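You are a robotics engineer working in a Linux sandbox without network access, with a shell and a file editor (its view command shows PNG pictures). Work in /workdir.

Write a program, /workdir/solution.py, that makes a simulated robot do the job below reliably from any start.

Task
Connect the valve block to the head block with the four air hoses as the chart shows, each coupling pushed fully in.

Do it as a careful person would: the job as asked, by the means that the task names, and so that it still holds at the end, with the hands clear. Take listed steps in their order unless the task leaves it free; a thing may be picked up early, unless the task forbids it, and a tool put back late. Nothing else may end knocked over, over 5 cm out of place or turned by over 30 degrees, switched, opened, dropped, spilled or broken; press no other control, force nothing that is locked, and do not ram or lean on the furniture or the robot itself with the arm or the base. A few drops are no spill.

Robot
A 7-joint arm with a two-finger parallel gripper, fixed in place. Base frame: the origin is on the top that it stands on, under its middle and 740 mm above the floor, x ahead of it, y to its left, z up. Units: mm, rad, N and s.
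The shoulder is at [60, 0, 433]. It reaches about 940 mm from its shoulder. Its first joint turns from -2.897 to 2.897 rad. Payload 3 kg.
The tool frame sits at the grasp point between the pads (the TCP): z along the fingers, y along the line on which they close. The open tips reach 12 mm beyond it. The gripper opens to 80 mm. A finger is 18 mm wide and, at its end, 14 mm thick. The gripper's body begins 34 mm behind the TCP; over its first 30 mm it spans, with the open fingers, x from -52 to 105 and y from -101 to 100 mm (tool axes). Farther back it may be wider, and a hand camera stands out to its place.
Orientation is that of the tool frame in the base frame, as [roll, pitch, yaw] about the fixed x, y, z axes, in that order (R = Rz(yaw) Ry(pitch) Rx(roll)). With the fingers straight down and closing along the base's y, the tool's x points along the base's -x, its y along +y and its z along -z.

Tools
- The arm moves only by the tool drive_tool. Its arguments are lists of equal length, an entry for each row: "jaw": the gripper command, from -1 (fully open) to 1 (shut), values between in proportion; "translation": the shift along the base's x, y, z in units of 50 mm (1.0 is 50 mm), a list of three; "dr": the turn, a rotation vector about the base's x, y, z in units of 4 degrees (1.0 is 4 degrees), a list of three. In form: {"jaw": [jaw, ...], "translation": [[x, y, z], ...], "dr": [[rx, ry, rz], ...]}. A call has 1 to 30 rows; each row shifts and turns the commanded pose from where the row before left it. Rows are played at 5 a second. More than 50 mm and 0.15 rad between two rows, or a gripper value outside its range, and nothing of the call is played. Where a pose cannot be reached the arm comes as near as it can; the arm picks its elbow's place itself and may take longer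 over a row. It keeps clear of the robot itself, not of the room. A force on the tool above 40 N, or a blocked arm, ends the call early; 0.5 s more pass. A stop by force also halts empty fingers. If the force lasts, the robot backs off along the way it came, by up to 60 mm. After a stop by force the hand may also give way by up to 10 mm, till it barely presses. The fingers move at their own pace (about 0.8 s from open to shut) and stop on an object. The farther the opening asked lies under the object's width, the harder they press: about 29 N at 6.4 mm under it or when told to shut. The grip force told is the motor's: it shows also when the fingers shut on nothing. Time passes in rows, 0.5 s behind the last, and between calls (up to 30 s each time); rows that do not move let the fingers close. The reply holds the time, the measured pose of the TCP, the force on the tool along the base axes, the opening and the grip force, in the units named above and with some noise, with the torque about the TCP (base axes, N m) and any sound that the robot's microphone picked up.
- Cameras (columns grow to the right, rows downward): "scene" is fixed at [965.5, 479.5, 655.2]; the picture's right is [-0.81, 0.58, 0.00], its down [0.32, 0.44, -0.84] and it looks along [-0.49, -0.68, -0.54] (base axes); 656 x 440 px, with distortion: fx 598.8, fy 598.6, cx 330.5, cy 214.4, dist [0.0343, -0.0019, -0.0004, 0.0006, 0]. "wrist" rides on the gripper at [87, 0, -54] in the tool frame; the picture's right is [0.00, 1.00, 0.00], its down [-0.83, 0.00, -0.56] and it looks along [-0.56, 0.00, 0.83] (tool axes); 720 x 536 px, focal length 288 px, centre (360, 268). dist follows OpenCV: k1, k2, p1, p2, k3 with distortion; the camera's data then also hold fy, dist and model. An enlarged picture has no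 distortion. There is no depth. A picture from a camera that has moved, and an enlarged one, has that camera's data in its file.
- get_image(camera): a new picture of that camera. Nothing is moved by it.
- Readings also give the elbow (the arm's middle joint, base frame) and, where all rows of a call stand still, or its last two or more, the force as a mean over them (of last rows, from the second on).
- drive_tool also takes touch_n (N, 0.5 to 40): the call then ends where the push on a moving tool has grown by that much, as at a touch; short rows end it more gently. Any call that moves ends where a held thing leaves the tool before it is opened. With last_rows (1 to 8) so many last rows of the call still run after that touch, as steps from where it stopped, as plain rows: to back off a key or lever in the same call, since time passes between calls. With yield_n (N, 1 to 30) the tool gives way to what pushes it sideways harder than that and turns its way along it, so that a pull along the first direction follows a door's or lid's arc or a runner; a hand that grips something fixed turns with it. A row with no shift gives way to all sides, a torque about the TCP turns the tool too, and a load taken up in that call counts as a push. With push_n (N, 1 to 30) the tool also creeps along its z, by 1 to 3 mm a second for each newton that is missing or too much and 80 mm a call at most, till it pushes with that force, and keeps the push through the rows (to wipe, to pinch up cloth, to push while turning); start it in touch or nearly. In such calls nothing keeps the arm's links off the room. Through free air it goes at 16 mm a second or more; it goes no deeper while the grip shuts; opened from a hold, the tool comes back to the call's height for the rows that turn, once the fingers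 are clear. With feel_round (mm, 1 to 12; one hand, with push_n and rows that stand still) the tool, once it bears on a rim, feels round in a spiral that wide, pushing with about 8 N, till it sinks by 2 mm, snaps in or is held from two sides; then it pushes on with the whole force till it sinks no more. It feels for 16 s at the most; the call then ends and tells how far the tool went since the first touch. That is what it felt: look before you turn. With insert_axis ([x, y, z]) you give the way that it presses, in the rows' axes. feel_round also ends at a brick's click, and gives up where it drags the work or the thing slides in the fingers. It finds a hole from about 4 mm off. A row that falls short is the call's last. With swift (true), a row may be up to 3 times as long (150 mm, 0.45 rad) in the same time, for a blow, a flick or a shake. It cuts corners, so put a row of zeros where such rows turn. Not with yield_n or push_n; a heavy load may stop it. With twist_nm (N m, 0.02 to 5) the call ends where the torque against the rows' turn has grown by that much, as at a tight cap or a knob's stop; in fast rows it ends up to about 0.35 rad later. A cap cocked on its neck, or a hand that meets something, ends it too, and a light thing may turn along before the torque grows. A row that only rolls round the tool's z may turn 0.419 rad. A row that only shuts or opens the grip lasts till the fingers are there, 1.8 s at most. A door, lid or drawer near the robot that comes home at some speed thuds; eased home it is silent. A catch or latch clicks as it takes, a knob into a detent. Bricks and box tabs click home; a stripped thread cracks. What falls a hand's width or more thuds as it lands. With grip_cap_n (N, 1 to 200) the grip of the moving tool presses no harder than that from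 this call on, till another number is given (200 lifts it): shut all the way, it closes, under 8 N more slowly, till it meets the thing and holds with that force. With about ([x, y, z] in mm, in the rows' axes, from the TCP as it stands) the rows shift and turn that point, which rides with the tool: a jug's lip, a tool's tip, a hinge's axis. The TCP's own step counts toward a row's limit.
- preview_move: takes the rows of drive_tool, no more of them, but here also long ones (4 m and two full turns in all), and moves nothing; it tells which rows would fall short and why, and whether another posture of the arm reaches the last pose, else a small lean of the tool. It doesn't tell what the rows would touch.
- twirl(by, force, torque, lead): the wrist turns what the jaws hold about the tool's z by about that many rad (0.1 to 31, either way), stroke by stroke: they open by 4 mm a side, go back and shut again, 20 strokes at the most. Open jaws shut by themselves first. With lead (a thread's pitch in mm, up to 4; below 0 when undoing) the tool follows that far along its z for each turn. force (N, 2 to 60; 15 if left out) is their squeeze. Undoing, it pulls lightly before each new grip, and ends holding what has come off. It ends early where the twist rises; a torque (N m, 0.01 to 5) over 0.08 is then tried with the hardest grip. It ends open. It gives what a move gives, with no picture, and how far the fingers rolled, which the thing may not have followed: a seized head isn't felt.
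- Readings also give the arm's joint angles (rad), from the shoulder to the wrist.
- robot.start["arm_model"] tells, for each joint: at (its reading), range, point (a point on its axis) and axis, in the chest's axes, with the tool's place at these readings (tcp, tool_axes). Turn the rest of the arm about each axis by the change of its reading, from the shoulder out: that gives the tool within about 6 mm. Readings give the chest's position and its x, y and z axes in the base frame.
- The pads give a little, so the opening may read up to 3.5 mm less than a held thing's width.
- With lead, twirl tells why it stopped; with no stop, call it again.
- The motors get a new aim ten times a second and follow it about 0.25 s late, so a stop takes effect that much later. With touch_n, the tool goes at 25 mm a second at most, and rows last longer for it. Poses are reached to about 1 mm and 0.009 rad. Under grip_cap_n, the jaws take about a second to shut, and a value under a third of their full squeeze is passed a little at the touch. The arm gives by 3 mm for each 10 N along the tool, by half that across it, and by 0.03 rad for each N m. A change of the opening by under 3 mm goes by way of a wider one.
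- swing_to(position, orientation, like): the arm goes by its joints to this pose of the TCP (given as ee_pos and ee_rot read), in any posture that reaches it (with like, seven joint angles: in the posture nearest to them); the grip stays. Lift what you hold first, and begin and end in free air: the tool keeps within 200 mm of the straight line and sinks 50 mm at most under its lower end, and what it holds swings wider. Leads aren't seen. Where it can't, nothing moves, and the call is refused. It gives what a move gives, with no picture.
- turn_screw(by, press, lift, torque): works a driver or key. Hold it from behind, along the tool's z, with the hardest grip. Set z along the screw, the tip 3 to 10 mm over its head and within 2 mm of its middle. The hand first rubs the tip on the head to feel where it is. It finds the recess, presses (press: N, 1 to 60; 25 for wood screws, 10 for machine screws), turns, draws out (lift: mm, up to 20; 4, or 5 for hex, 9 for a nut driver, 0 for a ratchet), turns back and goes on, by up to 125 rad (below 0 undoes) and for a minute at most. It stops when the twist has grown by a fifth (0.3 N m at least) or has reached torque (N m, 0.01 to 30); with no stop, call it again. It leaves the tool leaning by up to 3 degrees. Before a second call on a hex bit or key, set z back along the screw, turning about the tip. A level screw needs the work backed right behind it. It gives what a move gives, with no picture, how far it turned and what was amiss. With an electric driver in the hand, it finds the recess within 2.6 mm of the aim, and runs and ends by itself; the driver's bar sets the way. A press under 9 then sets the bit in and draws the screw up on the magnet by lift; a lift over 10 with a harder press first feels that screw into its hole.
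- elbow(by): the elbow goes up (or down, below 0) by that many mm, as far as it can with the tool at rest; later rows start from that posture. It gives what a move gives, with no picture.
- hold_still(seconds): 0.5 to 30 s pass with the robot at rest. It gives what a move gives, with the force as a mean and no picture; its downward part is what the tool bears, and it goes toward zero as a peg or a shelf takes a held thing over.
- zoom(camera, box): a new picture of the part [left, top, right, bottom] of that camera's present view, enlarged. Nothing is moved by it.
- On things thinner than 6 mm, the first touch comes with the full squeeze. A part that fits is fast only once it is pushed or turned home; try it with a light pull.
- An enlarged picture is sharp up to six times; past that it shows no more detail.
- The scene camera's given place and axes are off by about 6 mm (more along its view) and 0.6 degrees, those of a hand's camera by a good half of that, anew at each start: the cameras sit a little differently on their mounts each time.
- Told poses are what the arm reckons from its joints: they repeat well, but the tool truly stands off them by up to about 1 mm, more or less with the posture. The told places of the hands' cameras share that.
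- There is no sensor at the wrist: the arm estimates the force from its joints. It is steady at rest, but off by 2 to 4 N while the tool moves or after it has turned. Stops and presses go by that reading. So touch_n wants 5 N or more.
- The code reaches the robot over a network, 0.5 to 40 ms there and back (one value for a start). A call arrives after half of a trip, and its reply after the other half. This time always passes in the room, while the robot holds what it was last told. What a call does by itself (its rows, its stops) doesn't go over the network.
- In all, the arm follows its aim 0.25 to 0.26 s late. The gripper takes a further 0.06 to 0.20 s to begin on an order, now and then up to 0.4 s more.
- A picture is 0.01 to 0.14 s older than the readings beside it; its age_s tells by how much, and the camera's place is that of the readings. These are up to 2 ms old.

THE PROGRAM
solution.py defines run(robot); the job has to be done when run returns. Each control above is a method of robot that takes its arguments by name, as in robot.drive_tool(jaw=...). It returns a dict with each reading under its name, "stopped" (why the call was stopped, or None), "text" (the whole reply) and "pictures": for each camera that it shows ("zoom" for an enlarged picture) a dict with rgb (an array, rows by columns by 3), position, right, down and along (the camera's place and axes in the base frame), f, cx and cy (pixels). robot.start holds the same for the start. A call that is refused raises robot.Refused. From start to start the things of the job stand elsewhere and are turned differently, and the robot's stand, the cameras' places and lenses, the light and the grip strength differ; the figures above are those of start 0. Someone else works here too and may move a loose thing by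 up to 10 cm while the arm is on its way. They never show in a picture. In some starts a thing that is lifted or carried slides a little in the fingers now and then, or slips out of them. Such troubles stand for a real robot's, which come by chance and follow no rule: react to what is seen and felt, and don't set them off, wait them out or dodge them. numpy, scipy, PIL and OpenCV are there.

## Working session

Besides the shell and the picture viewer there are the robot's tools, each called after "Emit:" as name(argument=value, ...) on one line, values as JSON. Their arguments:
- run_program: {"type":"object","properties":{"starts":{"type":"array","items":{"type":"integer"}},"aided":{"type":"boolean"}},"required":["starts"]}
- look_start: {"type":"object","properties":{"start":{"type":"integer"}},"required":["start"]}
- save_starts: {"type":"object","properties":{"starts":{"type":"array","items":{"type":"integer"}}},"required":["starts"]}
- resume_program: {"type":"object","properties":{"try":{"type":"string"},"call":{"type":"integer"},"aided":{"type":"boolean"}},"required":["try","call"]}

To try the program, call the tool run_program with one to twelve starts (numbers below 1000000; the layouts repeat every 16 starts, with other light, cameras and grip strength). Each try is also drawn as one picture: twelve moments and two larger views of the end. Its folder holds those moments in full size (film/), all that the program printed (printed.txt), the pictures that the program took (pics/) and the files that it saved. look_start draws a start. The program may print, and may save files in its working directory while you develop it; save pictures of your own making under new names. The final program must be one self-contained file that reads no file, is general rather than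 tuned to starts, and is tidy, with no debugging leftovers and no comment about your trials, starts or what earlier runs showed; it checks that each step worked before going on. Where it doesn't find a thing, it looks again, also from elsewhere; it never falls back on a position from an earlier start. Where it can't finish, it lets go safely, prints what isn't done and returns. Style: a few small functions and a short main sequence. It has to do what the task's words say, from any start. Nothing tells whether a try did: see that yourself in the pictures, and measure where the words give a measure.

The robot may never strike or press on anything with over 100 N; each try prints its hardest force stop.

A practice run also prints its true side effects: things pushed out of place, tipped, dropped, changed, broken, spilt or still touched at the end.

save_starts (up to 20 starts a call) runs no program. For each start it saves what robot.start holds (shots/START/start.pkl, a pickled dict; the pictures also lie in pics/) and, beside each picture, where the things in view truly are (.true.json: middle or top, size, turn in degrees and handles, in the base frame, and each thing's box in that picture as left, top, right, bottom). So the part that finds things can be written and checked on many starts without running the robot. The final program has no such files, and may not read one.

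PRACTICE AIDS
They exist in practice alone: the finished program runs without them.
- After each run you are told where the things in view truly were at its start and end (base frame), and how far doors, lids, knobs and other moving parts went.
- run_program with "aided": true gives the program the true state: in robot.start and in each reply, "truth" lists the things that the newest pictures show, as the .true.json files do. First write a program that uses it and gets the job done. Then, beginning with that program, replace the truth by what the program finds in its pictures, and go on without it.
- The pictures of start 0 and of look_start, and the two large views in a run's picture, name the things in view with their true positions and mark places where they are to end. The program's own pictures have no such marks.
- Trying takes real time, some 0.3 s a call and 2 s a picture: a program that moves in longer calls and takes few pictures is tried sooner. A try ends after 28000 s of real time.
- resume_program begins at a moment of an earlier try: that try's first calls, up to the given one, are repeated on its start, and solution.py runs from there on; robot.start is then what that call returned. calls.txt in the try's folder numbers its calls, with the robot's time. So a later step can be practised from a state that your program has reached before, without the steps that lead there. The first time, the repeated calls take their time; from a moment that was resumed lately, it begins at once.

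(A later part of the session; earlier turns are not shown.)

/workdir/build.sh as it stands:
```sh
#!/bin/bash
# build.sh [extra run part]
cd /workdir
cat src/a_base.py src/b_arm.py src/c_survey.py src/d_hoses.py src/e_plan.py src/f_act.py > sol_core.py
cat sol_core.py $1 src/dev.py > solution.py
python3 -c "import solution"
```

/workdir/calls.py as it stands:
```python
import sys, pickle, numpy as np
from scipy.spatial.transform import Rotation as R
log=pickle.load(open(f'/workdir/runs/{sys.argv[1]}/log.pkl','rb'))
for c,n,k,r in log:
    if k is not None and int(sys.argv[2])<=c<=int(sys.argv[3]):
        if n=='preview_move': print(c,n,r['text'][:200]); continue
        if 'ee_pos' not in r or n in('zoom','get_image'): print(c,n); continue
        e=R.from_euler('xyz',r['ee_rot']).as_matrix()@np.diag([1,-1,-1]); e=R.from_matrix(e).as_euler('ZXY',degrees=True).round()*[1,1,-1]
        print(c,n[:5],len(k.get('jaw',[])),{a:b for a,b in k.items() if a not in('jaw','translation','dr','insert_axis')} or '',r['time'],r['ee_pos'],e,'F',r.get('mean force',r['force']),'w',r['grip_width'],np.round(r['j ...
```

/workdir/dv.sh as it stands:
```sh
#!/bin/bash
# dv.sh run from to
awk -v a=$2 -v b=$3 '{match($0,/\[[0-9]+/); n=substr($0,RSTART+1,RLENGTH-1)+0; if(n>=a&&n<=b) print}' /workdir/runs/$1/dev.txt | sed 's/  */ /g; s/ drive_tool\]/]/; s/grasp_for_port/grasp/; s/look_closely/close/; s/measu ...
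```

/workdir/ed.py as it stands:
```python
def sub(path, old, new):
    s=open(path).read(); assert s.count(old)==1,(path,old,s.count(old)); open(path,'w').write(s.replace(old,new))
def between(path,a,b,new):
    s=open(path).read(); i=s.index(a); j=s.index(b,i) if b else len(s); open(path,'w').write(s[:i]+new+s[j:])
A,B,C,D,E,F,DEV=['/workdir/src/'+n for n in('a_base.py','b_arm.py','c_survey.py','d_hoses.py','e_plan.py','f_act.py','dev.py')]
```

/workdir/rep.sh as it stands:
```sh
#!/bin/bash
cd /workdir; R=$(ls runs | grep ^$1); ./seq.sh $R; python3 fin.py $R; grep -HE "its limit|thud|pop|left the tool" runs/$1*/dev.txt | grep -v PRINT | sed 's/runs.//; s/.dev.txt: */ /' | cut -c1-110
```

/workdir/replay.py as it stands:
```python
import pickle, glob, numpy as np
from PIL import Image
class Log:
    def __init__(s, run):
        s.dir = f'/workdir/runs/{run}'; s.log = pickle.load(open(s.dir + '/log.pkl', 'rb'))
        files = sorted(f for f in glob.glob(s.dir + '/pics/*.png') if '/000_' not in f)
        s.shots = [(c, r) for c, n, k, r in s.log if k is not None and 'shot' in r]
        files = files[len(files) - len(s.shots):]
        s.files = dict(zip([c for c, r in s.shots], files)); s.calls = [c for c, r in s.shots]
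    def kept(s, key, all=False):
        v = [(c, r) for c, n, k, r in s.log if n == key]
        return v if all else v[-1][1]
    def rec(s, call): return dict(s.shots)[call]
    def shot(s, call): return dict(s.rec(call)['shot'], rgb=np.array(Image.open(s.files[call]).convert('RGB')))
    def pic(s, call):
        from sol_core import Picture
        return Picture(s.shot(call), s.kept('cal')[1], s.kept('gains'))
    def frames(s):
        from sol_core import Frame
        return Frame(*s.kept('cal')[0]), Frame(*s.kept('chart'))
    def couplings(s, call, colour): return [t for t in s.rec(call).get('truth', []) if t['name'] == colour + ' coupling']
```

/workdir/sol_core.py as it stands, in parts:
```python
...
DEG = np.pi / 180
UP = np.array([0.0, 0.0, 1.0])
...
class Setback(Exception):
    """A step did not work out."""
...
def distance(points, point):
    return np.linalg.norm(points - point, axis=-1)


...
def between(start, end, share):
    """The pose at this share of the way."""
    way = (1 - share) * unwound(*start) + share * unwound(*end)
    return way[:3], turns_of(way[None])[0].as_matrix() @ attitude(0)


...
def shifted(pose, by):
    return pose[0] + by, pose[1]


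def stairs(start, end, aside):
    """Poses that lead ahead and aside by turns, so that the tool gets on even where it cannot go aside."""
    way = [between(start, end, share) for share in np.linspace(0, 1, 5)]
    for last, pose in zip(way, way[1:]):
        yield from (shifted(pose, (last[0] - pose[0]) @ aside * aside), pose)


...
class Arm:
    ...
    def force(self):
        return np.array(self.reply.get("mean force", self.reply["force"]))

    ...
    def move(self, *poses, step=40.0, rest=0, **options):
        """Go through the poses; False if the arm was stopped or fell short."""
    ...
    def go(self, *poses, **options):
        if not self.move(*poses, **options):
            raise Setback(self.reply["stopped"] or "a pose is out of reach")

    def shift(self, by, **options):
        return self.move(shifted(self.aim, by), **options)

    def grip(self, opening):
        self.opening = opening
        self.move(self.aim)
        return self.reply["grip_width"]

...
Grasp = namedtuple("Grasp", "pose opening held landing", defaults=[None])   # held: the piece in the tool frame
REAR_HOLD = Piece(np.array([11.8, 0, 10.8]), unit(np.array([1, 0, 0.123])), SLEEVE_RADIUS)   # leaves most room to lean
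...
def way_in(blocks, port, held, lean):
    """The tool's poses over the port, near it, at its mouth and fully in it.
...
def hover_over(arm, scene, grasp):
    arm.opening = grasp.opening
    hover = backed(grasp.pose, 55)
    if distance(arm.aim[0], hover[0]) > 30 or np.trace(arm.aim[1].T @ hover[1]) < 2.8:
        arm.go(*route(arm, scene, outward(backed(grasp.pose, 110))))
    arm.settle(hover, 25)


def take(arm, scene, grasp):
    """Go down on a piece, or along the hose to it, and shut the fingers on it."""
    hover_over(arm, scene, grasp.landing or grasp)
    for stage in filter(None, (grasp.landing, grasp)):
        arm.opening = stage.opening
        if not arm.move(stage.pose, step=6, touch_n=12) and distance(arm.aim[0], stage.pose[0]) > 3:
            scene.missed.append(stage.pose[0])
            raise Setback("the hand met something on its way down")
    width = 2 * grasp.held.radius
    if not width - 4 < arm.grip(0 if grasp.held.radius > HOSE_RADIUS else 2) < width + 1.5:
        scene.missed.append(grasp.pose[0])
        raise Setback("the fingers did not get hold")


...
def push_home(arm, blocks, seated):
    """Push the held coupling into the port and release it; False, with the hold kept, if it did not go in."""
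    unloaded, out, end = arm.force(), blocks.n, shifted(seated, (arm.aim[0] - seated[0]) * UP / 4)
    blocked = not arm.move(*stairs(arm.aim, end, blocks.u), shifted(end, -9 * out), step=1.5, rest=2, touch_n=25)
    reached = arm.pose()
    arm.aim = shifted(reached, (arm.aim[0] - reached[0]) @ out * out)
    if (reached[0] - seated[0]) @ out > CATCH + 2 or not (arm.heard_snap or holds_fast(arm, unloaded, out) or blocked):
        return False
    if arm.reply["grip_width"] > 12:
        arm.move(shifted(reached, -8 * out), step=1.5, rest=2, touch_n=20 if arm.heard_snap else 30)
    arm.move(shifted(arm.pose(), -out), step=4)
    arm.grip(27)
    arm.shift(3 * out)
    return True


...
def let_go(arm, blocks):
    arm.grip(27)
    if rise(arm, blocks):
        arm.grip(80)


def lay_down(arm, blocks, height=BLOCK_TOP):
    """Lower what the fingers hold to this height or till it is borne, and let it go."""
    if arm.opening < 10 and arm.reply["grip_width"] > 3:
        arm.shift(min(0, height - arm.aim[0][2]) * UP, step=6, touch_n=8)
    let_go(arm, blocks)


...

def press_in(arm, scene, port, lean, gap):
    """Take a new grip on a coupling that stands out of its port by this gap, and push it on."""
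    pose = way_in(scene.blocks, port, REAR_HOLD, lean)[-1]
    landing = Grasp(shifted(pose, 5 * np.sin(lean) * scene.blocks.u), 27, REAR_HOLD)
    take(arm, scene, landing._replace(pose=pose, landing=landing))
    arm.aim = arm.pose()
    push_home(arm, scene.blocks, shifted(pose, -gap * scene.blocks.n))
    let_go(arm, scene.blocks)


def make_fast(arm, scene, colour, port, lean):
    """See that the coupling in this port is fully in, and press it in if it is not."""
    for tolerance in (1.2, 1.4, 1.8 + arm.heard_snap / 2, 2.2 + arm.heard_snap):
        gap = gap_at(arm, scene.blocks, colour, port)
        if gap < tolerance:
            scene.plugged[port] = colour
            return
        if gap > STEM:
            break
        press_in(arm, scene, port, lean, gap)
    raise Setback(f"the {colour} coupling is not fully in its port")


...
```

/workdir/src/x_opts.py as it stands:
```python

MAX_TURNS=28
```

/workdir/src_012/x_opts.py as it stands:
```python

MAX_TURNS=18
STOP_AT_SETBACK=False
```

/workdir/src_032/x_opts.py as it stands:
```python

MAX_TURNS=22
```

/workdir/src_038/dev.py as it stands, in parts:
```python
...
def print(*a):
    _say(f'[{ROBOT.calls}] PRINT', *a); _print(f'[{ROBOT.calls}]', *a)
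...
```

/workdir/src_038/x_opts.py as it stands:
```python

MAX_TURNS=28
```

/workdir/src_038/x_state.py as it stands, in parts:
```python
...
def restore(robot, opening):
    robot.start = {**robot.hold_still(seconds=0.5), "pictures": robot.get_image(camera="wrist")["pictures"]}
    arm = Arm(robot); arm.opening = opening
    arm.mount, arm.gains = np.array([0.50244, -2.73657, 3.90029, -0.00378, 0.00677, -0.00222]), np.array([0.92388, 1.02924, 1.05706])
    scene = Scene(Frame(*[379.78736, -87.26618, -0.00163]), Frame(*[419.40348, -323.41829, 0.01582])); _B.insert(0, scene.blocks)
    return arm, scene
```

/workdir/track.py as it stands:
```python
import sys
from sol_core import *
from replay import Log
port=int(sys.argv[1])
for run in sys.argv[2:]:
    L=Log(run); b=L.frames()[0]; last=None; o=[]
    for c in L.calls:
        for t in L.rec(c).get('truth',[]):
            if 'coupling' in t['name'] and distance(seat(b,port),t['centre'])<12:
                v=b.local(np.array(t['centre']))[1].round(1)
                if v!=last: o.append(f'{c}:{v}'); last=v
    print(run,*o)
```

```bash
cd /workdir; ./rep.sh 042; python3 track.py 7 042_start173;  ./dv.sh 042_start173 75 185 110 | grep -v over:; python3 calls.py 042_start173 90 112 | grep -v -E "preview|get_im" | cut -c1-130; python3 calls.py 042_start173 170 178 | grep -v -E "preview|get_im" | cut -c1-130
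```

```text
042_start102: r6 r0s g5s g3 b4 b1 Cy@298 y7 y2 All four hoses are connected.
042_start103: <y7@52 the measured one> y7 <y2@120 the measured one> y2 g5 g3s r6 r0s b4 b1 All four hoses are connected.
042_start104: Cr@39 r6 r0 y7 y2 Cb@221 b4 <b1s@295 its way down> b1s g5 g3 All four hoses are connected.
042_start105: Cy@45 <y7@50 its way down> Cy@67 y7 y2 Cg@180 r6 r0 g5 g3 Cb@376 b4 b1 All four hoses are connected.
042_start106: <y7@54 the measured one> y7 y2s r6 <r0s@208 the measured one> r0s <g5@280 the measured one> g5 g3 Cb@379 Cb@408 b4 Cb@471 b1 All four hoses are connected.
042_start107: y7 y2 r6s r0 b4 b1 Cg@294 g5 g3 All four hoses are connected.
042_start108: r6s Cr@84 Cr@107 r0s y7 y2s g5 g3 b4 b1 All four hoses are connected.
042_start110: <r6@38 the red hose> Cr@52 <r6@57 its way down> <r6@72 the red hose> <r6@85 the red hose> r0s Cr@141 r6 y7s y2 g5s g3 b4 b1 All four hoses are connected.
042_start111: Cy@47 y7 y2s r6 r0s g5 g3 Cb@343 Cb@366 b4 b1 All four hoses are connected.
042_start112: y7 <y2s@95 not get hold> y2 r6s r0 g5 g3 b4 b1 All four hoses are connected.
042_start115: Cy@43 Cy@69 F@121 y7 y2 r6 r0 g5 g3 b4 b1 All four hoses are connected.
042_start173: F@104 <y7@110 its way down> F@127 <y7@132 its way down> F@148 <y7@152 its way down> F@167 y7 y2 Cr@238 r6 r0 Cg@345 g5 g3 b4 b1 All four hoses are connected.
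042_start102 r35.0 b35.0 y35.1 g35.2 b35.3 g35.4 r35.5 y35.5
042_start103 r33.9 b33.9 y33.9 g34.0 b34.0 g34.0 r34.0 y34.1
042_start104 r33.1 b33.0 y33.0 g32.9 b32.8 g32.8 r32.7 y32.7
042_start105 r32.2 b33.1 y32.5 g32.6 b33.0 g33.1 r33.3 y33.4
042_start106 r33.0 b33.0 y33.1 g33.1 b33.2 g33.3 r33.3 y33.4
042_start107 r33.0 b33.0 y33.0 g33.0 b33.1 g33.1 r33.1 y33.1
042_start108 r33.5 b33.5 y33.4 g33.4 b33.3 g33.3 r33.3 y33.2
042_start110 r33.0 b32.9 y32.9 g32.9 b32.8 g32.8 r32.8 y32.7
042_start111 r33.8 b33.8 y33.8 g33.8 b34.5 g33.8 r33.8 y33.8
042_start112 r33.1 b33.2 y33.3 g33.4 b33.6 g33.7 r33.8 y33.9
042_start115 r33.9 b33.1 y33.8 g33.1 b33.1 g33.0 r33.0 y33.0
042_start173 r35.1 b35.1 y35.2 g35.2 b35.4 g35.4 r35.5 y35.5
042_start103 [52 drive_tool] stopped in row 2: the held thing left the tool
042_start103 [120 drive_tool] stopped in row 2: the held thing left the tool
042_start106 [54 drive_tool] stopped in row 3: the held thing left the tool
042_start106 [208 drive_tool] stopped in row 1: the held thing left the tool
042_start106 [280 drive_tool] stopped in row 1: the held thing left the tool
042_start112 [100 drive_tool] heard: thud
042_start173 [96 drive_tool] stopped in row 9: the force on the tool passed its limit at 40 N (the readings ar
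042_start173 [110 drive_tool] stopped in row 10: the force on the tool passed its limit at 40 N (the readings 
042_start173 104:39.5 184:35.5
[78] hold: [15. 11.2] 7.4 truth [16.2 -0.4 11.4] tilt 83
[89] least_lean: 7 41
 [94] stopped in row 24: touch
 [96] stopped in row 9: the force on the tool passed its limit at 40 N (the readings are from after the stop)
[104] gap_at: y7 3.5 FAILED
 [110] stopped in row 10: the force on the tool passed its limit at 40 N (the readings are from after the stop
[110] PRINT Trying again: the hand met something on its way down
[127] gap_at: y7 4.0 FAILED
 [132] stopped in row 10: touch
[132] PRINT Trying again: the hand met something on its way down
[148] gap_at: y7 4.0 FAILED
 [152] stopped in row 10: touch
[152] PRINT Trying again: the hand met something on its way down
[167] gap_at: y7 4.25 FAILED
 [175] heard: snap; stopped in row 11: touch
 [176] stopped in row 5: touch
[184] gap_at: y7 0.5
90 drive 5  75.3 [213.1, -23.8, 39.9] [-90. -41.  -5.] F [-0.3, -1.0, -0.4] w 14.7 
91 drive 4  76.6 [201.1, -24.6, 39.7] [-90. -41.  -4.] F [-0.4, -0.8, -0.2] w 14.7 
92 drive 2  77.5 [201.2, -24.5, 39.7] [-90. -41.  -4.] F [-0.6, -1.0, -0.4] w 14.7 
93 drive 2  78.4 [201.2, -24.5, 39.7] [-90. -41.  -4.] F [-0.5, -1.1, -0.4] w 14.7 
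94 drive 25 {'touch_n': 25} 85.8 [197.0, -38.9, 36.3] [-89. -41.  -1.] F [-3.5, -3.1, -0.4] w 14.7 
95 drive 4  87.1 [196.9, -38.8, 36.2] [-89. -41.  -1.] F [-5.21, -8.7, -1.96] w 14.7 
96 drive 9 {'touch_n': 30} 89.5 [196.3, -40.1, 36.3] [-88. -40.  -1.] F [-6.9, 17.44, 8.04] w 15.0 
97 drive 1  90.2 [196.3, -40.2, 36.2] [-88. -40.  -2.] F [-2.4, -1.6, 2.9] w 14.7 
98 drive 1  92.5 [196.2, -40.2, 36.1] [-88. -40.  -2.] F [-0.06, -0.91, 1.41] w 26.7 
99 drive 1  93.2 [196.5, -37.4, 35.9] [-88. -40.  -2.] F [0.1, -0.9, 0.6] w 26.7 
100 drive 1  93.9 [196.4, -37.6, 36.0] [-88. -40.  -2.] F [0.1, -0.81, 0.48] w 26.7 
101 drive 2 {'touch_n': 15} 97.2 [241.6, -37.5, 90.1] [-88. -40.  -2.] F [-0.2, 0.2, 0.7] w 26.7 
102 drive 1  98.5 [241.5, -37.5, 90.0] [-88. -40.  -2.] F [-0.18, -0.08, 0.83] w 79.5 
103 drive 8  100.7 [365.4, 2.5, 134.6] [-91.  -1.  29.] F [-0.5, -0.7, 2.0] w 79.5 
106 drive 10  103.8 [359.4, -58.8, 117.7] [-90. -42.  -1.] F [0.3, -0.5, 1.2] w 26.7 
107 drive 7  105.7 [236.5, -41.5, 76.8] [-90. -42.  -1.] F [0.7, 0.2, 1.0] w 26.7 
108 drive 2  106.6 [235.3, -40.6, 76.5] [-90. -41.   0.] F [2.0, 0.1, 0.7] w 26.7 
109 drive 2  107.5 [236.3, -42.1, 76.8] [-90. -41.  -0.] F [1.8, -1.6, 0.8] w 26.7 
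110 drive 10 {'touch_n': 12} 110.2 [204.3, -41.7, 41.5] [-89. -41.   0.] F [-0.8, 1.1, 0.8] w 26.7 
111 drive 1  111.0 [204.4, -41.5, 41.6] [-90. -41.   0.] F [-0.92, 1.5, 0.96] w 26.7 
112 drive 2 {'touch_n': 15} 114.0 [246.3, -40.6, 89.9] [-89. -41.  -0.] F [-0.4, 0.0, -1.0] w 26.7 
170 drive 7  197.4 [235.2, -42.2, 76.4] [-90. -41.   0.] F [0.5, 0.4, -1.4] w 27.0 
171 drive 2  198.3 [235.9, -41.4, 76.5] [-90. -41.   0.] F [0.6, 0.5, -0.7] w 27.0 
172 drive 10 {'touch_n': 12} 201.0 [199.4, -41.3, 36.4] [-89. -41.   0.] F [-0.5, 2.4, 1.3] w 27.0 
173 drive 1 {'touch_n': 12} 201.7 [196.2, -40.8, 36.1] [-89. -41.   0.] F [0.4, 0.6, -0.3] w 27.0 
174 drive 1  203.0 [196.2, -40.6, 36.3] [-89. -41.  -0.] F [0.45, 2.46, 0.56] w 14.7 
175 drive 17 {'touch_n': 25} 205.8 [195.6, -43.8, 36.2] [-88. -40.   0.] F [-0.3, 1.7, 1.9] w 14.7 
176 drive 8 {'touch_n': 20} 207.2 [195.6, -43.9, 36.2] [-88. -40.   0.] F [1.4, 1.4, 0.3] w 14.7 
177 drive 1  207.9 [195.6, -43.9, 36.3] [-88. -40.   0.] F [1.8, 5.9, 0.7] w 14.7 
178 drive 1  209.3 [195.6, -43.9, 36.2] [-88. -41.   0.] F [1.31, -0.16, 0.58] w 26.7 
```

```bash
cd /workdir && python3 - <<'EOF'
from ed import *
between(F,'def press_in(','def make_fast(','''def press_in(arm, scene, port, lean, gap):
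    """Take a new grip on a coupling that stands out of its port by this gap, and push it on."""
    blocks = scene.blocks
    pose = shifted(way_in(blocks, port, REAR_HOLD, lean)[-1], min(gap, 1.5) * blocks.n + 0.4 * UP)
    landing = Grasp(shifted(pose, 5 * np.sin(lean) * (blocks.u + UP)), 27, REAR_HOLD)
    take(arm, scene, landing._replace(pose=pose, landing=landing))
    arm.aim = arm.pose()
    push_home(arm, blocks, shifted(pose, -gap * blocks.n))
    let_go(arm, blocks)


''')
sub(F,'''        arm.opening = stage.opening
        if not arm.move(stage.pose, step=6, touch_n=12) and''','''        arm.opening, step = stage.opening, min(6, 0.5 + distance(arm.aim[0], stage.pose[0]) / 8)
        if not arm.move(stage.pose, step=step, touch_n=12) and''')
EOF
./build.sh src/x_opts.py; python3 calls.py 042_start112 88 102 | grep -v -E "preview|get_im" | cut -c1-130
python3 - <<'EOF'
import ast,re
s=open('/workdir/sol_core.py').read(); t=ast.parse(s)
names=[n.name for n in ast.walk(t) if isinstance(n,(ast.FunctionDef,ast.ClassDef))]+[a.asname or a.name for n in ast.walk(t) if isinstance(n,(ast.Import,ast.ImportFrom)) for a in n.names]+[x.id for n in t.body if isinstance(n,ast.Assign) for x in ast.walk(n.targets[0]) if isinstance(x,ast.Name)]
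print([n for n in names if len(re.findall(r'\b'+n+r'\b',s))<2], len(s.splitlines()), max(map(len,s.splitlines())))
print([(i+1,len(l)) for i,l in enumerate(s.splitlines()) if len(l)>125])
EOF
```

```text
88 zoom
91 drive 6  115.8 [522.7, -158.8, 123.3] [-15.   0.   0.] F [0.5, -1.1, 1.1] w 10.8 
92 drive 4  117.1 [522.8, -159.3, 68.4] [-15.   0.   0.] F [0.4, 1.8, 0.2] w 10.8 
93 drive 10 {'touch_n': 12} 119.9 [522.4, -159.4, 13.4] [-15.   0.   0.] F [0.4, 0.2, 2.4] w 10.8 
94 drive 15 {'touch_n': 12} 123.8 [608.1, -165.2, 12.7] [-0.  0. -0.] F [-3.7, 0.0, -1.8] w 26.6 
95 drive 1  125.0 [608.2, -165.4, 12.9] [-0.  0. -0.] F [-1.93, -0.5, -1.9] w 8.3 
96 drive 1 {'touch_n': 8} 125.7 [608.2, -165.4, 12.9] [-0.  0. -0.] F [-0.32, 0.07, 0.27] w 8.3 
97 drive 1  126.8 [607.8, -165.3, 12.8] [-0.  0. -0.] F [-1.03, 0.59, -0.1] w 27.2 
98 drive 2 {'touch_n': 15} 130.4 [607.5, -165.3, 88.3] [-0.  0. -0.] F [-2.1, 0.0, -2.9] w 27.0 
99 drive 1  131.5 [607.5, -165.3, 88.7] [-0.  0. -0.] F [-2.69, 0.5, -2.25] w 79.7 
100 drive 4  132.9 [607.7, -165.0, 169.2] [-0.  0. -0.] F [0.2, -0.3, -1.3] w 79.7 
101 drive 14  136.2 [600.4, -10.4, 328.9] [-90.  -0.  25.] F [0.9, -1.1, -0.2] w 79.7 
['run'] 1119 134
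[(665, 126), (666, 126), (733, 126), (790, 126), (1088, 134)]
```

Emit:
run_program(starts=[173,189,45,29], aided=true)

```text
start 173: the program ran to its end; ended at 699 s after 487 calls; force stops 1, the hardest at 40 N; side effects: none; picture: runs/043_start173/film.png
truly, at the start (base frame, mm): red hose middle [490.0, -168.0, 4.0]; red coupling middle [758.0, -160.0, 8.0], turned 94.0 degrees; red coupling middle [223.0, -146.0, 8.0], turned 80.0 degrees; blue hose middle [355.0, -258.0, 4.0]; blue coupling middle [589.0, -265.0, 8.0], turned 88.0 degrees; blue coupling middle [121.0, -249.0, 8.0], turned 88.0 degrees; yellow hose middle [495.0, -18.0, 4.0]; yellow coupling middle [743.0, -30.0, 8.0], turned 87.0 degrees; yellow coupling middle [246.0, -6.0, 8.0], turned 87.0 degrees; green hose middle [304.0, -197.0, 4.0]; green coupling middle [517.0, -218.0, 8.0], turned 84.0 degrees; green coupling middle [91.0, -173.0, 8.0], turned 85.0 degrees; hose chart middle [423.0, -418.0, 133.0], turned -179.0 degrees; pack of hose clips middle [-15.0, -500.0, 20.0], turned 174.0 degrees
truly, at the end (base frame, mm): red hose middle [404.0, 62.0, 13.0]; red coupling middle [572.0, -53.0, 26.0], turned 1.0 degrees; red coupling middle [236.0, -53.0, 26.0], turned 179.0 degrees; blue hose middle [425.0, 65.0, 17.0]; blue coupling middle [524.0, -53.0, 26.0], turned 0.0 degrees; blue coupling middle [332.0, -53.0, 26.0], turned -180.0 degrees; yellow hose middle [334.0, 58.0, 12.0]; yellow coupling middle [476.0, -53.0, 26.0], turned 0.0 degrees; yellow coupling middle [188.0, -53.0, 26.0], turned 179.0 degrees; green hose middle [358.0, 58.0, 18.0]; green coupling middle [428.0, -53.0, 26.0], turned 0.0 degrees; green coupling middle [284.0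, -53.0, 26.0], turned -180.0 degrees; hose chart middle [423.0, -418.0, 133.0], turned -179.0 degrees
[107] Trying again: the fingers did not get hold
[487] All four hoses are connected.

start 189: the program ran to its end; ended at 1098 s after 820 calls; force stops 0; side effects: none; picture: runs/043_start189/film.png
truly, at the start (base frame, mm): red hose middle [490.0, -168.0, 4.0]; red coupling middle [758.0, -160.0, 8.0], turned 94.0 degrees; red coupling middle [223.0, -146.0, 8.0], turned 80.0 degrees; blue hose middle [355.0, -258.0, 4.0]; blue coupling middle [589.0, -265.0, 8.0], turned 88.0 degrees; yellow hose middle [495.0, -18.0, 4.0]; yellow coupling middle [743.0, -30.0, 8.0], turned 87.0 degrees; yellow coupling middle [246.0, -6.0, 8.0], turned 87.0 degrees; green hose middle [304.0, -197.0, 4.0]; green coupling middle [517.0, -218.0, 8.0], turned 84.0 degrees; green coupling middle [91.0, -173.0, 8.0], turned 85.0 degrees; hose chart middle [423.0, -418.0, 133.0], turned -179.0 degrees
truly, at the end (base frame, mm): red hose middle [409.0, 62.0, 20.0]; red coupling middle [572.0, -53.0, 26.0], turned 0.0 degrees; red coupling middle [236.0, -53.0, 26.0], turned 180.0 degrees; blue hose middle [430.0, 65.0, 15.0]; blue coupling middle [524.0, -53.0, 26.0], turned 0.0 degrees; blue coupling middle [332.0, -53.0, 26.0], turned -180.0 degrees; yellow hose middle [451.0, 122.0, -82.0]; yellow coupling middle [476.0, -53.0, 26.0], turned 0.0 degrees; yellow coupling middle [426.0, 182.0, -304.0], turned 54.0 degrees; green hose middle [358.0, 58.0, 13.0]; green coupling middle [428.0, -53.0, 26.0], turned 0.0 degrees; green coupling middle [284.0, -53.0, 26.0], turned -180.0 degrees; hose chart middle [423.0, -418.0, 133.0], turned -179.0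 degrees
[110] Trying again: the fingers did not get hold
[135] Trying again: the fingers did not get hold
[158] Trying again: the fingers did not get hold
[180] Trying again: the fingers did not get hold
[242] Trying again: the fingers did not get hold
[266] Trying again: the fingers did not get hold
[601] Trying again: there is no room to take the yellow hose
[622] Trying again: there is no room to take the yellow hose
[641] Trying again: there is no room to take the yellow hose
[659] Trying again: there is no room to take the yellow hose
[677] Trying again: there is no room to take the yellow hose
[695] Trying again: there is no room to take the yellow hose
[715] Trying again: there is no room to take the yellow hose
[734] Trying again: there is no room to take the yellow hose
[752] Trying again: there is no room to take the yellow hose
[770] Trying again: there is no room to take the yellow hose
[789] Trying again: there is no room to take the yellow hose
[807] Trying again: there is no room to take the yellow hose
[820] Not connected: yellow.

start 45: the program ran to its end; ended at 687 s after 462 calls; force stops 0; side effects: none; picture: runs/043_start45/film.png
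truly, at the start (base frame, mm): red hose middle [490.0, -168.0, 4.0]; red coupling middle [758.0, -160.0, 8.0], turned 94.0 degrees; red coupling middle [223.0, -146.0, 8.0], turned 80.0 degrees; blue hose middle [355.0, -258.0, 4.0]; blue coupling middle [589.0, -265.0, 8.0], turned 88.0 degrees; blue coupling middle [121.0, -249.0, 8.0], turned 88.0 degrees; yellow hose middle [495.0, -18.0, 4.0]; yellow coupling middle [743.0, -30.0, 8.0], turned 87.0 degrees; yellow coupling middle [246.0, -6.0, 8.0], turned 87.0 degrees; green hose middle [304.0, -197.0, 4.0]; green coupling middle [517.0, -218.0, 8.0], turned 84.0 degrees; green coupling middle [91.0, -173.0, 8.0], turned 85.0 degrees; hose chart middle [423.0, -418.0, 133.0], turned -179.0 degrees
truly, at the end (base frame, mm): red hose middle [404.0, 62.0, 13.0]; red coupling middle [572.0, -53.0, 26.0], turned 1.0 degrees; red coupling middle [236.0, -53.0, 26.0], turned 180.0 degrees; blue hose middle [426.0, 65.0, 18.0]; blue coupling middle [524.0, -53.0, 26.0], turned 0.0 degrees; blue coupling middle [332.0, -53.0, 26.0], turned -180.0 degrees; yellow hose middle [334.0, 58.0, 13.0]; yellow coupling middle [476.0, -53.0, 26.0], turned 0.0 degrees; yellow coupling middle [188.0, -53.0, 26.0], turned 179.0 degrees; green hose middle [358.0, 58.0, 18.0]; green coupling middle [428.0, -53.0, 26.0], turned 0.0 degrees; green coupling middle [284.0, -53.0, 26.0], turned -180.0 degrees; hose chart middle [423.0, -418.0, 133.0], turned -179.0 degrees
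[462] All four hoses are connected.

start 29: the program ran to its end; ended at 681 s after 470 calls; force stops 2, the hardest at 40 N; side effects: none; picture: runs/043_start29/film.png
truly, at the start (base frame, mm): red hose middle [490.0, -168.0, 4.0]; red coupling middle [758.0, -160.0, 8.0], turned 94.0 degrees; red coupling middle [223.0, -146.0, 8.0], turned 80.0 degrees; blue hose middle [355.0, -258.0, 4.0]; blue coupling middle [589.0, -265.0, 8.0], turned 88.0 degrees; blue coupling middle [121.0, -249.0, 8.0], turned 88.0 degrees; yellow hose middle [495.0, -18.0, 4.0]; yellow coupling middle [743.0, -30.0, 8.0], turned 87.0 degrees; yellow coupling middle [246.0, -6.0, 8.0], turned 87.0 degrees; green hose middle [304.0, -197.0, 4.0]; green coupling middle [517.0, -218.0, 8.0], turned 84.0 degrees; green coupling middle [91.0, -173.0, 8.0], turned 85.0 degrees; hose chart middle [423.0, -418.0, 133.0], turned -179.0 degrees
truly, at the end (base frame, mm): red hose middle [405.0, 62.0, 13.0]; red coupling middle [572.0, -53.0, 26.0], turned 1.0 degrees; red coupling middle [236.0, -53.0, 26.0], turned 180.0 degrees; blue hose middle [426.0, 65.0, 18.0]; blue coupling middle [524.0, -53.0, 26.0], turned 0.0 degrees; blue coupling middle [332.0, -53.0, 26.0], turned -180.0 degrees; yellow hose middle [333.0, 59.0, 13.0]; yellow coupling middle [476.0, -53.0, 26.0], turned 1.0 degrees; yellow coupling middle [188.0, -53.0, 26.0], turned 178.0 degrees; green hose middle [357.0, 58.0, 18.0]; green coupling middle [428.0, -53.0, 26.0], turned 0.0 degrees; green coupling middle [284.0, -53.0, 26.0], turned -180.0 degrees; hose chart middle [423.0, -418.0, 133.0], turned -179.0 degrees
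[470] All four hoses are connected.
```

```bash
cd /workdir && ./rep.sh 043 | cut -c1-330; python3 track.py 7 $(ls runs | grep ^043); ./dv.sh 043_start189 75 300 110 | grep -v -E "over:|PRINT|least"; python3 calls.py 043_start189 93 111 | grep -v -E "preview|get_im" | cut -c1-130;  python3 calls.py 043_start189 133 135 | cut -c1-130; python3 calls.py 043_start173 90 107 | grep -v -E "preview|get_im" | cut -c1-130
```

```text
043_start173: F@101 <y7@107 not get hold> F@123 y7 y2 Cr@195 r6 r0 Cg@301 g5 g3 b4 b1 All four hoses are connected.
043_start189: F@104 <y7@110 not get hold> F@127 <y7@135 not get hold> F@151 <y7@158 not get hold> F@173 <y7@180 not get hold> y2 F@236 <y2@242 not get hold> F@258 <y2@266 not get hold> Cy@280 Cg@304 g5 g3 b4 b1 Cr@490 r6 r0 <r0@601 the yellow hose> <r0@622 the yellow hose> <r0@641 the yellow hose> <r0@659 the yellow hose> <r0@67
043_start29: F@102 y7 y2 Cr@176 r6 r0 Cg@281 g5 g3 b4 b1 All four hoses are connected.
043_start45: F@100 y7 y2 Cr@171 r6 r0 Cg@277 g5 g3 b4 b1 All four hoses are connected.
043_start173 r35.0 b35.1 y35.1 g35.2 b35.3 g35.4 r35.4 y35.5
043_start189 r33.6 b33.5 y33.4 g33.3 b33.1 g33.0 r32.9
043_start29 r32.9 b33.0 y33.0 g33.0 b33.1 g33.2 r33.2 y33.3
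043_start45 r34.1 b34.1 y34.2 g34.2 b34.4 g34.4 r34.5 y34.5
043_start173 [93 drive_tool] stopped in row 7: the force on the tool passed its limit at 40 N (the readings ar
043_start29 [93 drive_tool] stopped in row 3: the force on the tool passed its limit at 40 N (the readings are
043_start29 [94 drive_tool] stopped in row 5: the force on the tool passed its limit at 40 N (the readings are
043_start173 101:40.5 114:41.5 141:35.5
043_start189 104:39.8 142:40.8 186:41.8 272:42.8
043_start29 102:37.3 120:33.3
043_start45 100:36.5 118:34.5
[78] hold: [12. 11.8] 7.3 truth [13.8 0.3 11.5] tilt 84
 [94] stopped in row 23: touch
[104] gap_at: y7 7.25 FAILED
[127] gap_at: y7 7.5 FAILED
[151] gap_at: y7 8.5 FAILED
[173] gap_at: y7 9.25 FAILED
[194] grasp: yellow 2 [5. 6.1] -0.0 open 27
[199] close: 202,121,9 h342 p0 err [0.6 -0. 0.9] -0 tilt 90
[200] grasp: yellow 2 [5. 5.3] -0.4 open 27
[209] hold: [4.6 6.1] -0.1 truth [5.5 0.3 6.3] tilt 90
 [214] heard: snap
[223] gap_at: y2 -0.25
[236] gap_at: y7 9.25 FAILED
[258] gap_at: y7 10.0 FAILED
[279] grasp: yellow 7 none
[280] clearing_move: [-167. 145. 13.] lift 70 to [133. -79. 13.]
 [293] REACH: row 1 (row 1: joint 5, 6 at its end (1 is at the shoulder); short by 11.0 mm and 0.017 rad)
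93 drive 2  77.9 [201.6, -25.1, 40.1] [-90. -41.  -5.] F [0.2, -0.3, -1.2] w 14.6 
94 drive 25 {'touch_n': 25} 85.2 [197.7, -37.3, 38.2] [-89. -41.  -1.] F [3.4, -2.0, -3.2] w 14.6 
95 drive 4  86.5 [197.6, -37.0, 37.8] [-90. -41.   0.] F [2.96, -5.73, -1.46] w 14.6 
96 drive 9 {'touch_n': 30} 88.8 [197.8, -37.4, 38.4] [-89. -41.  -1.] F [5.0, 19.94, -3.53] w 14.6 
97 drive 2  89.7 [197.8, -37.3, 38.1] [-89. -41.  -1.] F [3.6, 1.8, -1.7] w 14.6 
98 drive 1  91.1 [197.8, -37.4, 38.0] [-89. -41.  -1.] F [1.27, -0.69, -0.61] w 26.9 
99 drive 1  91.8 [197.4, -36.7, 37.8] [-90. -41.  -1.] F [1.4, -0.1, -0.1] w 26.9 
100 drive 1  92.5 [197.4, -36.7, 37.8] [-90. -41.  -1.] F [1.35, -0.02, -0.15] w 26.9 
101 drive 2 {'touch_n': 15} 95.8 [242.2, -36.5, 89.4] [-90. -41.  -1.] F [-3.5, 2.2, -0.1] w 26.9 
102 drive 1  97.1 [242.2, -36.4, 89.3] [-90. -41.  -1.] F [-3.32, 1.79, -0.12] w 79.9 
103 drive 8  99.2 [365.4, 3.2, 134.3] [-91.  -0.  30.] F [-1.9, 1.9, -2.1] w 79.9 
106 drive 10  102.3 [359.9, -53.4, 121.9] [-91. -41.   0.] F [-3.9, -1.0, -0.7] w 27.2 
107 drive 7  104.3 [234.9, -38.1, 80.2] [-91. -41.   0.] F [-2.0, 1.1, -0.5] w 27.2 
108 drive 10 {'touch_n': 12} 107.0 [198.7, -36.9, 39.7] [-91. -41.   0.] F [1.8, 0.0, 1.8] w 27.2 
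109 drive 5 {'touch_n': 12} 108.5 [198.6, -37.1, 39.2] [-91. -41.   0.] F [0.3, 0.3, -0.2] w 27.2 
110 drive 1  109.6 [199.1, -36.9, 39.6] [-90. -41.  -0.] F [1.29, 1.13, -0.9] w 0.0 
111 drive 1  110.7 [198.4, -37.5, 39.6] [-91. -41.   0.] F [-0.64, 0.77, -1.39] w 26.9 
133 drive 10 {'touch_n': 12} 141.6 [200.0, -37.2, 38.9] [-90. -41.   0.] F [0.8, -0.2, 1.0] w 27.5 
134 drive 5 {'touch_n': 12} 143.1 [198.2, -37.5, 36.7] [-90. -41.   0.] F [0.9, 1.5, -0.7] w 27.5 
135 drive 1  144.0 [199.0, -37.0, 37.1] [-90. -41.   0.] F [2.37, 2.53, 0.66] w 0.0 
90 drive 4  75.0 [200.0, -23.7, 39.3] [-89. -41.  -5.] F [-0.1, 0.7, -0.7] w 14.7 
91 drive 24 {'touch_n': 25} 82.3 [196.3, -38.7, 36.2] [-89. -41.  -1.] F [-4.93, 25.89, 2.08] w 14.7 
92 drive 4  83.6 [196.2, -38.6, 36.0] [-89. -41.  -1.] F [-2.96, -8.6, -1.46] w 14.7 
93 drive 9 {'touch_n': 30} 85.4 [195.9, -38.8, 35.9] [-89. -40.  -2.] F [-1.7, 0.7, -0.1] w 14.7 
94 drive 1  86.1 [195.9, -38.8, 35.8] [-89. -40.  -2.] F [-3.8, 6.6, 5.5] w 14.7 
95 drive 1  87.6 [195.9, -38.8, 35.7] [-88. -40.  -2.] F [0.18, -0.74, -0.42] w 26.7 
96 drive 1  88.4 [196.3, -37.0, 35.6] [-88. -41.  -2.] F [0.4, -1.8, 0.0] w 26.7 
97 drive 1  89.2 [196.3, -37.0, 35.6] [-88. -41.  -2.] F [-0.25, -1.65, 0.27] w 26.7 
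98 drive 2 {'touch_n': 15} 92.5 [242.4, -37.3, 90.0] [-88. -41.  -2.] F [0.8, 1.2, -0.6] w 26.7 
99 drive 1  93.8 [242.2, -37.4, 90.7] [-88. -41.  -2.] F [0.77, 0.81, -0.78] w 79.5 
100 drive 8  95.9 [365.8, 2.0, 135.4] [-90.  -0.  30.] F [-0.4, 0.5, 1.0] w 79.5 
103 drive 10  98.9 [360.4, -57.1, 122.6] [-90. -41.   0.] F [1.0, -0.1, 0.3] w 26.7 
104 drive 7  100.8 [235.7, -40.4, 81.0] [-90. -41.  -0.] F [2.1, 1.4, -0.9] w 26.7 
105 drive 10 {'touch_n': 12} 103.5 [199.6, -39.8, 38.8] [-90. -41.  -0.] F [-3.1, 4.6, 5.7] w 26.7 
106 drive 5 {'touch_n': 12} 104.8 [198.1, -39.5, 37.5] [-90. -41.  -0.] F [-0.6, 1.2, -1.2] w 26.7 
107 drive 1  106.0 [200.1, -39.4, 38.7] [-90. -41.   0.] F [2.4, 3.97, 2.92] w 0.0 
```

```bash
cd /workdir && cat mkres.py src/x_state.py | cut -c1-260; head -5 runs/043_start189/calls.txt; sed -n 98,106p runs/043_start189/calls.txt | cut -c1-120
```

```text
# mkres.py RUN : writes src/x_state.py with a function restore(robot) -> arm, scene
import sys
from replay import Log
L=Log(sys.argv[1]); f=lambda v:[round(float(x),5) for x in v]
open('src/x_state.py','w').write(f'''
import re
def restore(robot, opening):
    robot.start = {{**robot.hold_still(seconds=0.5), "pictures": robot.get_image(camera="wrist")["pictures"]}}
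    arm = Arm(robot); arm.opening = opening
    arm.mount, arm.gains = np.array({f(L.kept('cal')[1])}), np.array({f(L.kept('gains'))})
    scene = Scene(Frame(*{f(L.kept('cal')[0])}), Frame(*{f(L.kept('chart'))})); _B.insert(0, scene.blocks)
    return arm, scene
''')

import re
def restore(robot, opening):
    robot.start = {**robot.hold_still(seconds=0.5), "pictures": robot.get_image(camera="wrist")["pictures"]}
    arm = Arm(robot); arm.opening = opening
    arm.mount, arm.gains = np.array([0.50244, -2.73657, 3.90029, -0.00378, 0.00677, -0.00222]), np.array([0.92388, 1.02924, 1.05706])
    scene = Scene(Frame(*[379.78736, -87.26618, -0.00163]), Frame(*[419.40348, -323.41829, 0.01582])); _B.insert(0, scene.blocks)
    return arm, scene
1 1.3 s drive_tool
2 5.1 s drive_tool
3 5.1 s get_image
4 8.1 s drive_tool
5 8.1 s get_image
98 91.1 s drive_tool
99 91.8 s drive_tool
100 92.5 s drive_tool
101 95.8 s drive_tool
102 97.1 s drive_tool
103 99.2 s drive_tool
104 99.2 s get_image
105 99.2 s preview_move
106 102.3 s drive_tool
```

```bash
cd /workdir && python3 - <<'EOF'
from ed import *
between(F,'def press_in(','def make_fast(','''def press_in(arm, scene, port, lean, gap):
    """Take a new grip on a coupling that stands out of its port by this gap, and push it on."""
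    blocks, room = scene.blocks, 5 * np.sin(lean)
    pose = shifted(way_in(blocks, port, REAR_HOLD, lean)[-1], blocks.n)
    landing = shifted(pose, room * (blocks.u + UP))
    hover_over(arm, scene, Grasp(landing, 27, REAR_HOLD))
    arm.go(landing, step=6, rest=1, touch_n=12)
    for way in (UP, blocks.u):
        arm.aim = arm.pose()
        arm.shift((pose[0] - arm.aim[0]) @ way * way, step=0.7, touch_n=8)
    if arm.grip(0) < 12:
        raise Setback("the fingers did not get hold")
    arm.aim = arm.pose()
    push_home(arm, blocks, shifted(arm.aim, -gap * blocks.n))
    let_go(arm, blocks)


''')
sub(F,'''        arm.opening, step = stage.opening, min(6, 0.5 + distance(arm.aim[0], stage.pose[0]) / 8)
        if not arm.move(stage.pose, step=step, touch_n=12) and''','''        arm.opening = stage.opening
        if not arm.move(stage.pose, step=6, touch_n=12) and''')
sub(F,'''    unloaded, out, end = arm.force(), blocks.n, shifted(seated, (arm.aim[0] - seated[0]) * UP / 4)
    blocked = not arm.move(*stairs(arm.aim, end, blocks.u), shifted(end, -9 * out), step=1.5, rest=2, touch_n=25)
''','''    unloaded, out = arm.force(), blocks.n
    blocked = not arm.move(*stairs(arm.aim, seated, blocks.u), shifted(seated, -9 * out), step=1.5, rest=2, touch_n=25)
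''')
EOF
python3 mkres.py 043_start189; cat src/x_state.py - > src/x_res.py <<'EOF'

def run(robot):
    arm, scene = restore(robot, 80)
    for _ in range(2):
        try:
            make_fast(arm, scene, 'yellow', 7, 41 * DEG); break
        except Setback as s:
            print(s); lay_down(arm, scene.blocks)
EOF
./build.sh src/x_res.py
```

```text
(no output)
```

Emit:
resume_program(try="043_start189", call=103, aided=true)

```text
start 189: the program ran to its end; ended at 131 s after 22 calls; force stops 0; side effects: none; picture: runs/044_start189/film.png
truly, at the start (base frame, mm): red hose middle [490.0, -168.0, 4.0]; red coupling middle [758.0, -160.0, 8.0], turned 94.0 degrees; red coupling middle [223.0, -146.0, 8.0], turned 80.0 degrees; blue hose middle [355.0, -258.0, 4.0]; blue coupling middle [589.0, -265.0, 8.0], turned 88.0 degrees; yellow hose middle [495.0, -18.0, 4.0]; yellow coupling middle [743.0, -30.0, 8.0], turned 87.0 degrees; yellow coupling middle [246.0, -6.0, 8.0], turned 87.0 degrees; green hose middle [304.0, -197.0, 4.0]; green coupling middle [517.0, -218.0, 8.0], turned 84.0 degrees; green coupling middle [91.0, -173.0, 8.0], turned 85.0 degrees; hose chart middle [423.0, -418.0, 133.0], turned -179.0 degrees
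truly, at the end (base frame, mm): red hose middle [490.0, -168.0, 4.0]; red coupling middle [758.0, -160.0, 8.0], turned 94.0 degrees; red coupling middle [223.0, -146.0, 8.0], turned 80.0 degrees; blue hose middle [355.0, -258.0, 4.0]; blue coupling middle [589.0, -265.0, 8.0], turned 88.0 degrees; blue coupling middle [121.0, -249.0, 8.0], turned 88.0 degrees; yellow hose middle [356.0, 57.0, 9.0]; yellow coupling middle [592.0, 27.0, 8.0], turned 73.0 degrees; yellow coupling middle [188.0, -53.0, 26.0], turned 180.0 degrees; green hose middle [304.0, -197.0, 4.0]; green coupling middle [517.0, -218.0, 8.0], turned 84.0 degrees; green coupling middle [91.0, -173.0, 8.0], turned 85.0 degrees; hose chart middle [423.0, -418.0, 133.0], turned -179.0 degrees
```

```bash
cd /workdir && cat runs/044_start189/dev.txt; python3 calls.py 044_start189 5 20 | grep -v -E "preview|get_im" | cut -c1-130; cat > res.sh <<'EOF'
#!/bin/bash
# res.sh RUN body
python3 mkres.py $1; cat src/x_state.py $2 > src/x_res.py; ./build.sh src/x_res.py
EOF
chmod +x res.sh; sed -n '/^def run/,$p' src/x_res.py > src/y_fast.py; ./res.sh 043_start189 src/y_fast.py
```

```text
[4] gap_at: y7 7.0 FAILED
   [13 drive_tool] heard: snap; stopped in row 19: touch
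[22] gap_at: y7 0.75
6 drive 10  104.3 [360.2, -54.0, 121.9] [-90. -41.   0.] F [-2.5, 1.0, 0.7] w 27.2 
7 drive 7  106.2 [235.4, -37.6, 80.5] [-90. -41.   0.] F [-1.3, 0.2, -0.5] w 27.2 
8 drive 2  107.2 [234.9, -38.5, 80.6] [-90. -41.   0.] F [-0.7, 0.5, 0.2] w 27.2 
9 drive 11 {'touch_n': 12} 110.1 [199.0, -38.4, 38.1] [-91. -41.   0.] F [-1.8, 0.7, -1.8] w 27.2 
10 drive 4 {'touch_n': 8} 111.4 [199.1, -38.8, 35.9] [-91. -41.   0.] F [0.2, 0.1, 0.7] w 27.2 
11 drive 5 {'touch_n': 8} 112.9 [196.4, -38.6, 35.9] [-90. -41.   0.] F [0.3, 0.7, 0.3] w 27.2 
12 drive 1  114.0 [196.5, -38.5, 35.8] [-90. -41.   0.] F [0.62, 0.31, 0.01] w 14.6 
13 drive 21 {'touch_n': 25} 118.3 [195.4, -44.2, 35.8] [-87. -41.  -1.] F [-1.4, -1.0, 0.7] w 14.6 
14 drive 8 {'touch_n': 20} 120.5 [195.3, -45.0, 36.3] [-86. -41.  -1.] F [1.24, 17.09, 0.05] w 14.6 
15 drive 2  121.4 [195.3, -45.0, 36.1] [-87. -41.  -1.] F [1.4, 1.8, -0.1] w 14.6 
16 drive 1  122.3 [195.4, -44.6, 36.4] [-87. -41.  -2.] F [0.05, 1.84, 0.38] w 26.5 
17 drive 1  123.0 [195.4, -41.8, 36.2] [-87. -41.  -2.] F [0.0, -1.1, 0.5] w 26.5 
18 drive 1  123.7 [195.4, -41.8, 36.2] [-87. -41.  -2.] F [-0.28, -1.23, 0.35] w 26.5 
19 drive 2 {'touch_n': 15} 127.1 [241.0, -40.7, 90.1] [-87. -41.  -2.] F [0.7, -1.0, 0.6] w 26.5 
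20 drive 1  128.4 [241.0, -40.6, 90.0] [-87. -41.  -2.] F [0.34, -0.96, 0.61] w 79.9 
```

Emit:
resume_program(try="043_start189", call=172, aided=true)

```text
start 189: the program ran to its end; ended at 287 s after 61 calls; force stops 0; side effects: none; picture: runs/045_start189/film.png
truly, at the start (base frame, mm): red hose middle [490.0, -168.0, 4.0]; red coupling middle [758.0, -160.0, 8.0], turned 94.0 degrees; red coupling middle [223.0, -146.0, 8.0], turned 80.0 degrees; blue hose middle [355.0, -258.0, 4.0]; blue coupling middle [589.0, -265.0, 8.0], turned 88.0 degrees; yellow hose middle [495.0, -18.0, 4.0]; yellow coupling middle [743.0, -30.0, 8.0], turned 87.0 degrees; yellow coupling middle [246.0, -6.0, 8.0], turned 87.0 degrees; green hose middle [304.0, -197.0, 4.0]; green coupling middle [517.0, -218.0, 8.0], turned 84.0 degrees; green coupling middle [91.0, -173.0, 8.0], turned 85.0 degrees; hose chart middle [423.0, -418.0, 133.0], turned -179.0 degrees
truly, at the end (base frame, mm): red hose middle [490.0, -168.0, 4.0]; red coupling middle [758.0, -160.0, 8.0], turned 94.0 degrees; red coupling middle [223.0, -146.0, 8.0], turned 80.0 degrees; blue hose middle [355.0, -258.0, 4.0]; blue coupling middle [589.0, -265.0, 8.0], turned 88.0 degrees; blue coupling middle [121.0, -249.0, 8.0], turned 88.0 degrees; yellow hose middle [348.0, 66.0, 8.0]; yellow coupling middle [579.0, 34.0, 8.0], turned 71.0 degrees; yellow coupling middle [188.0, -53.0, 26.0], turned -180.0 degrees; green hose middle [304.0, -197.0, 4.0]; green coupling middle [517.0, -218.0, 8.0], turned 84.0 degrees; green coupling middle [91.0, -173.0, 8.0], turned 85.0 degrees; hose chart middle [423.0, -418.0, 133.0], turned -179.0 degrees
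```

```bash
cd /workdir && cat runs/045_start189/dev.txt; python3 calls.py 045_start189 10 55 | grep -v -E "preview|get_im|w 2[67]|w [78]" | cut -c1-130; ./res.sh 043_start173 src/y_fast.py
```

```text
[4] gap_at: y7 9.25 FAILED
   [12 drive_tool] stopped in row 9: touch
   [16 drive_tool] stopped in row 8: the held thing left the tool
[24] gap_at: y7 5.5 FAILED
   [34 drive_tool] stopped in row 10: touch
[43] gap_at: y7 6.25 FAILED
   [52 drive_tool] heard: snap; stopped in row 16: touch
   [53 drive_tool] stopped in row 5: touch
[61] gap_at: y7 0.5
11 drive 1  211.5 [196.6, -38.2, 35.1] [-90. -41.  -0.] F [-0.23, -0.21, -0.06] w 13.6 
12 drive 21 {'touch_n': 25} 213.7 [197.2, -41.3, 36.4] [-90. -40.   0.] F [0.5, -0.4, 1.0] w 12.9 
13 drive 4  215.0 [197.3, -41.2, 36.6] [-90. -40.   0.] F [0.67, -1.71, 1.36] w 12.9 
14 drive 4  216.3 [197.3, -41.2, 36.5] [-90. -40.   0.] F [0.87, -3.47, 1.4] w 12.6 
15 drive 4  217.6 [197.4, -41.1, 36.5] [-90. -40.   0.] F [0.42, -3.42, 1.35] w 12.6 
16 drive 12 {'touch_n': 30} 219.7 [201.8, -44.4, 39.6] [-88. -40.   0.] F [3.1, 3.0, 2.2] w 0.0 
17 drive 1  220.4 [201.9, -44.5, 39.6] [-88. -40.  -0.] F [2.5, 2.0, 1.6] w 0.0 
33 drive 1  243.6 [197.6, -37.4, 36.1] [-90. -41.  -0.] F [0.3, 0.92, -0.32] w 13.6 
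34 drive 17 {'touch_n': 25} 246.2 [200.7, -40.6, 38.3] [-89. -41.  -0.] F [4.8, -0.9, 6.2] w 0.0 
35 drive 4  247.5 [200.0, -39.3, 37.9] [-90. -41.   0.] F [4.6, -5.2, 6.11] w 0.0 
36 drive 1  248.2 [200.1, -39.3, 37.7] [-91. -41.   1.] F [5.4, 1.7, 6.4] w 0.0 
51 drive 1  271.8 [196.8, -37.8, 35.1] [-90. -41.  -0.] F [0.5, -0.11, -0.98] w 14.6 
52 drive 21 {'touch_n': 25} 275.6 [196.0, -42.8, 35.6] [-88. -40.  -0.] F [-0.7, -3.1, -0.9] w 14.6 
53 drive 8 {'touch_n': 20} 277.0 [196.3, -43.1, 36.1] [-88. -40.  -1.] F [1.6, 4.7, 0.1] w 14.6 
54 drive 1  277.7 [196.3, -43.1, 35.9] [-88. -41.  -0.] F [1.4, 4.2, 1.6] w 14.6 
```

Emit:
resume_program(try="043_start173", call=100, aided=true)

```text
start 173: the program ran to its end; ended at 169 s after 51 calls; force stops 3, the hardest at 40 N; side effects: none; picture: runs/046_start173/film.png
truly, at the start (base frame, mm): red hose middle [490.0, -168.0, 4.0]; red coupling middle [758.0, -160.0, 8.0], turned 94.0 degrees; red coupling middle [223.0, -146.0, 8.0], turned 80.0 degrees; blue hose middle [355.0, -258.0, 4.0]; blue coupling middle [589.0, -265.0, 8.0], turned 88.0 degrees; blue coupling middle [121.0, -249.0, 8.0], turned 88.0 degrees; yellow hose middle [495.0, -18.0, 4.0]; yellow coupling middle [743.0, -30.0, 8.0], turned 87.0 degrees; yellow coupling middle [246.0, -6.0, 8.0], turned 87.0 degrees; green hose middle [304.0, -197.0, 4.0]; green coupling middle [517.0, -218.0, 8.0], turned 84.0 degrees; green coupling middle [91.0, -173.0, 8.0], turned 85.0 degrees; hose chart middle [423.0, -418.0, 133.0], turned -179.0 degrees; pack of hose clips middle [-15.0, -500.0, 20.0], turned 174.0 degrees
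truly, at the end (base frame, mm): red hose middle [490.0, -168.0, 4.0]; red coupling middle [758.0, -160.0, 8.0], turned 94.0 degrees; red coupling middle [223.0, -146.0, 8.0], turned 80.0 degrees; blue hose middle [355.0, -258.0, 4.0]; blue coupling middle [589.0, -265.0, 8.0], turned 88.0 degrees; blue coupling middle [121.0, -249.0, 8.0], turned 88.0 degrees; yellow hose middle [349.0, 66.0, 7.0]; yellow coupling middle [582.0, 33.0, 8.0], turned 73.0 degrees; yellow coupling middle [188.0, -47.0, 25.0], turned 179.0 degrees; green hose middle [304.0, -197.0, 4.0]; green coupling middle [517.0, -218.0, 8.0], turned 84.0 degrees; hose chart middle [423.0, -418.0, 133.0], turned -179.0 degrees
[12] the fingers did not get hold
[48] the fingers did not get hold
```

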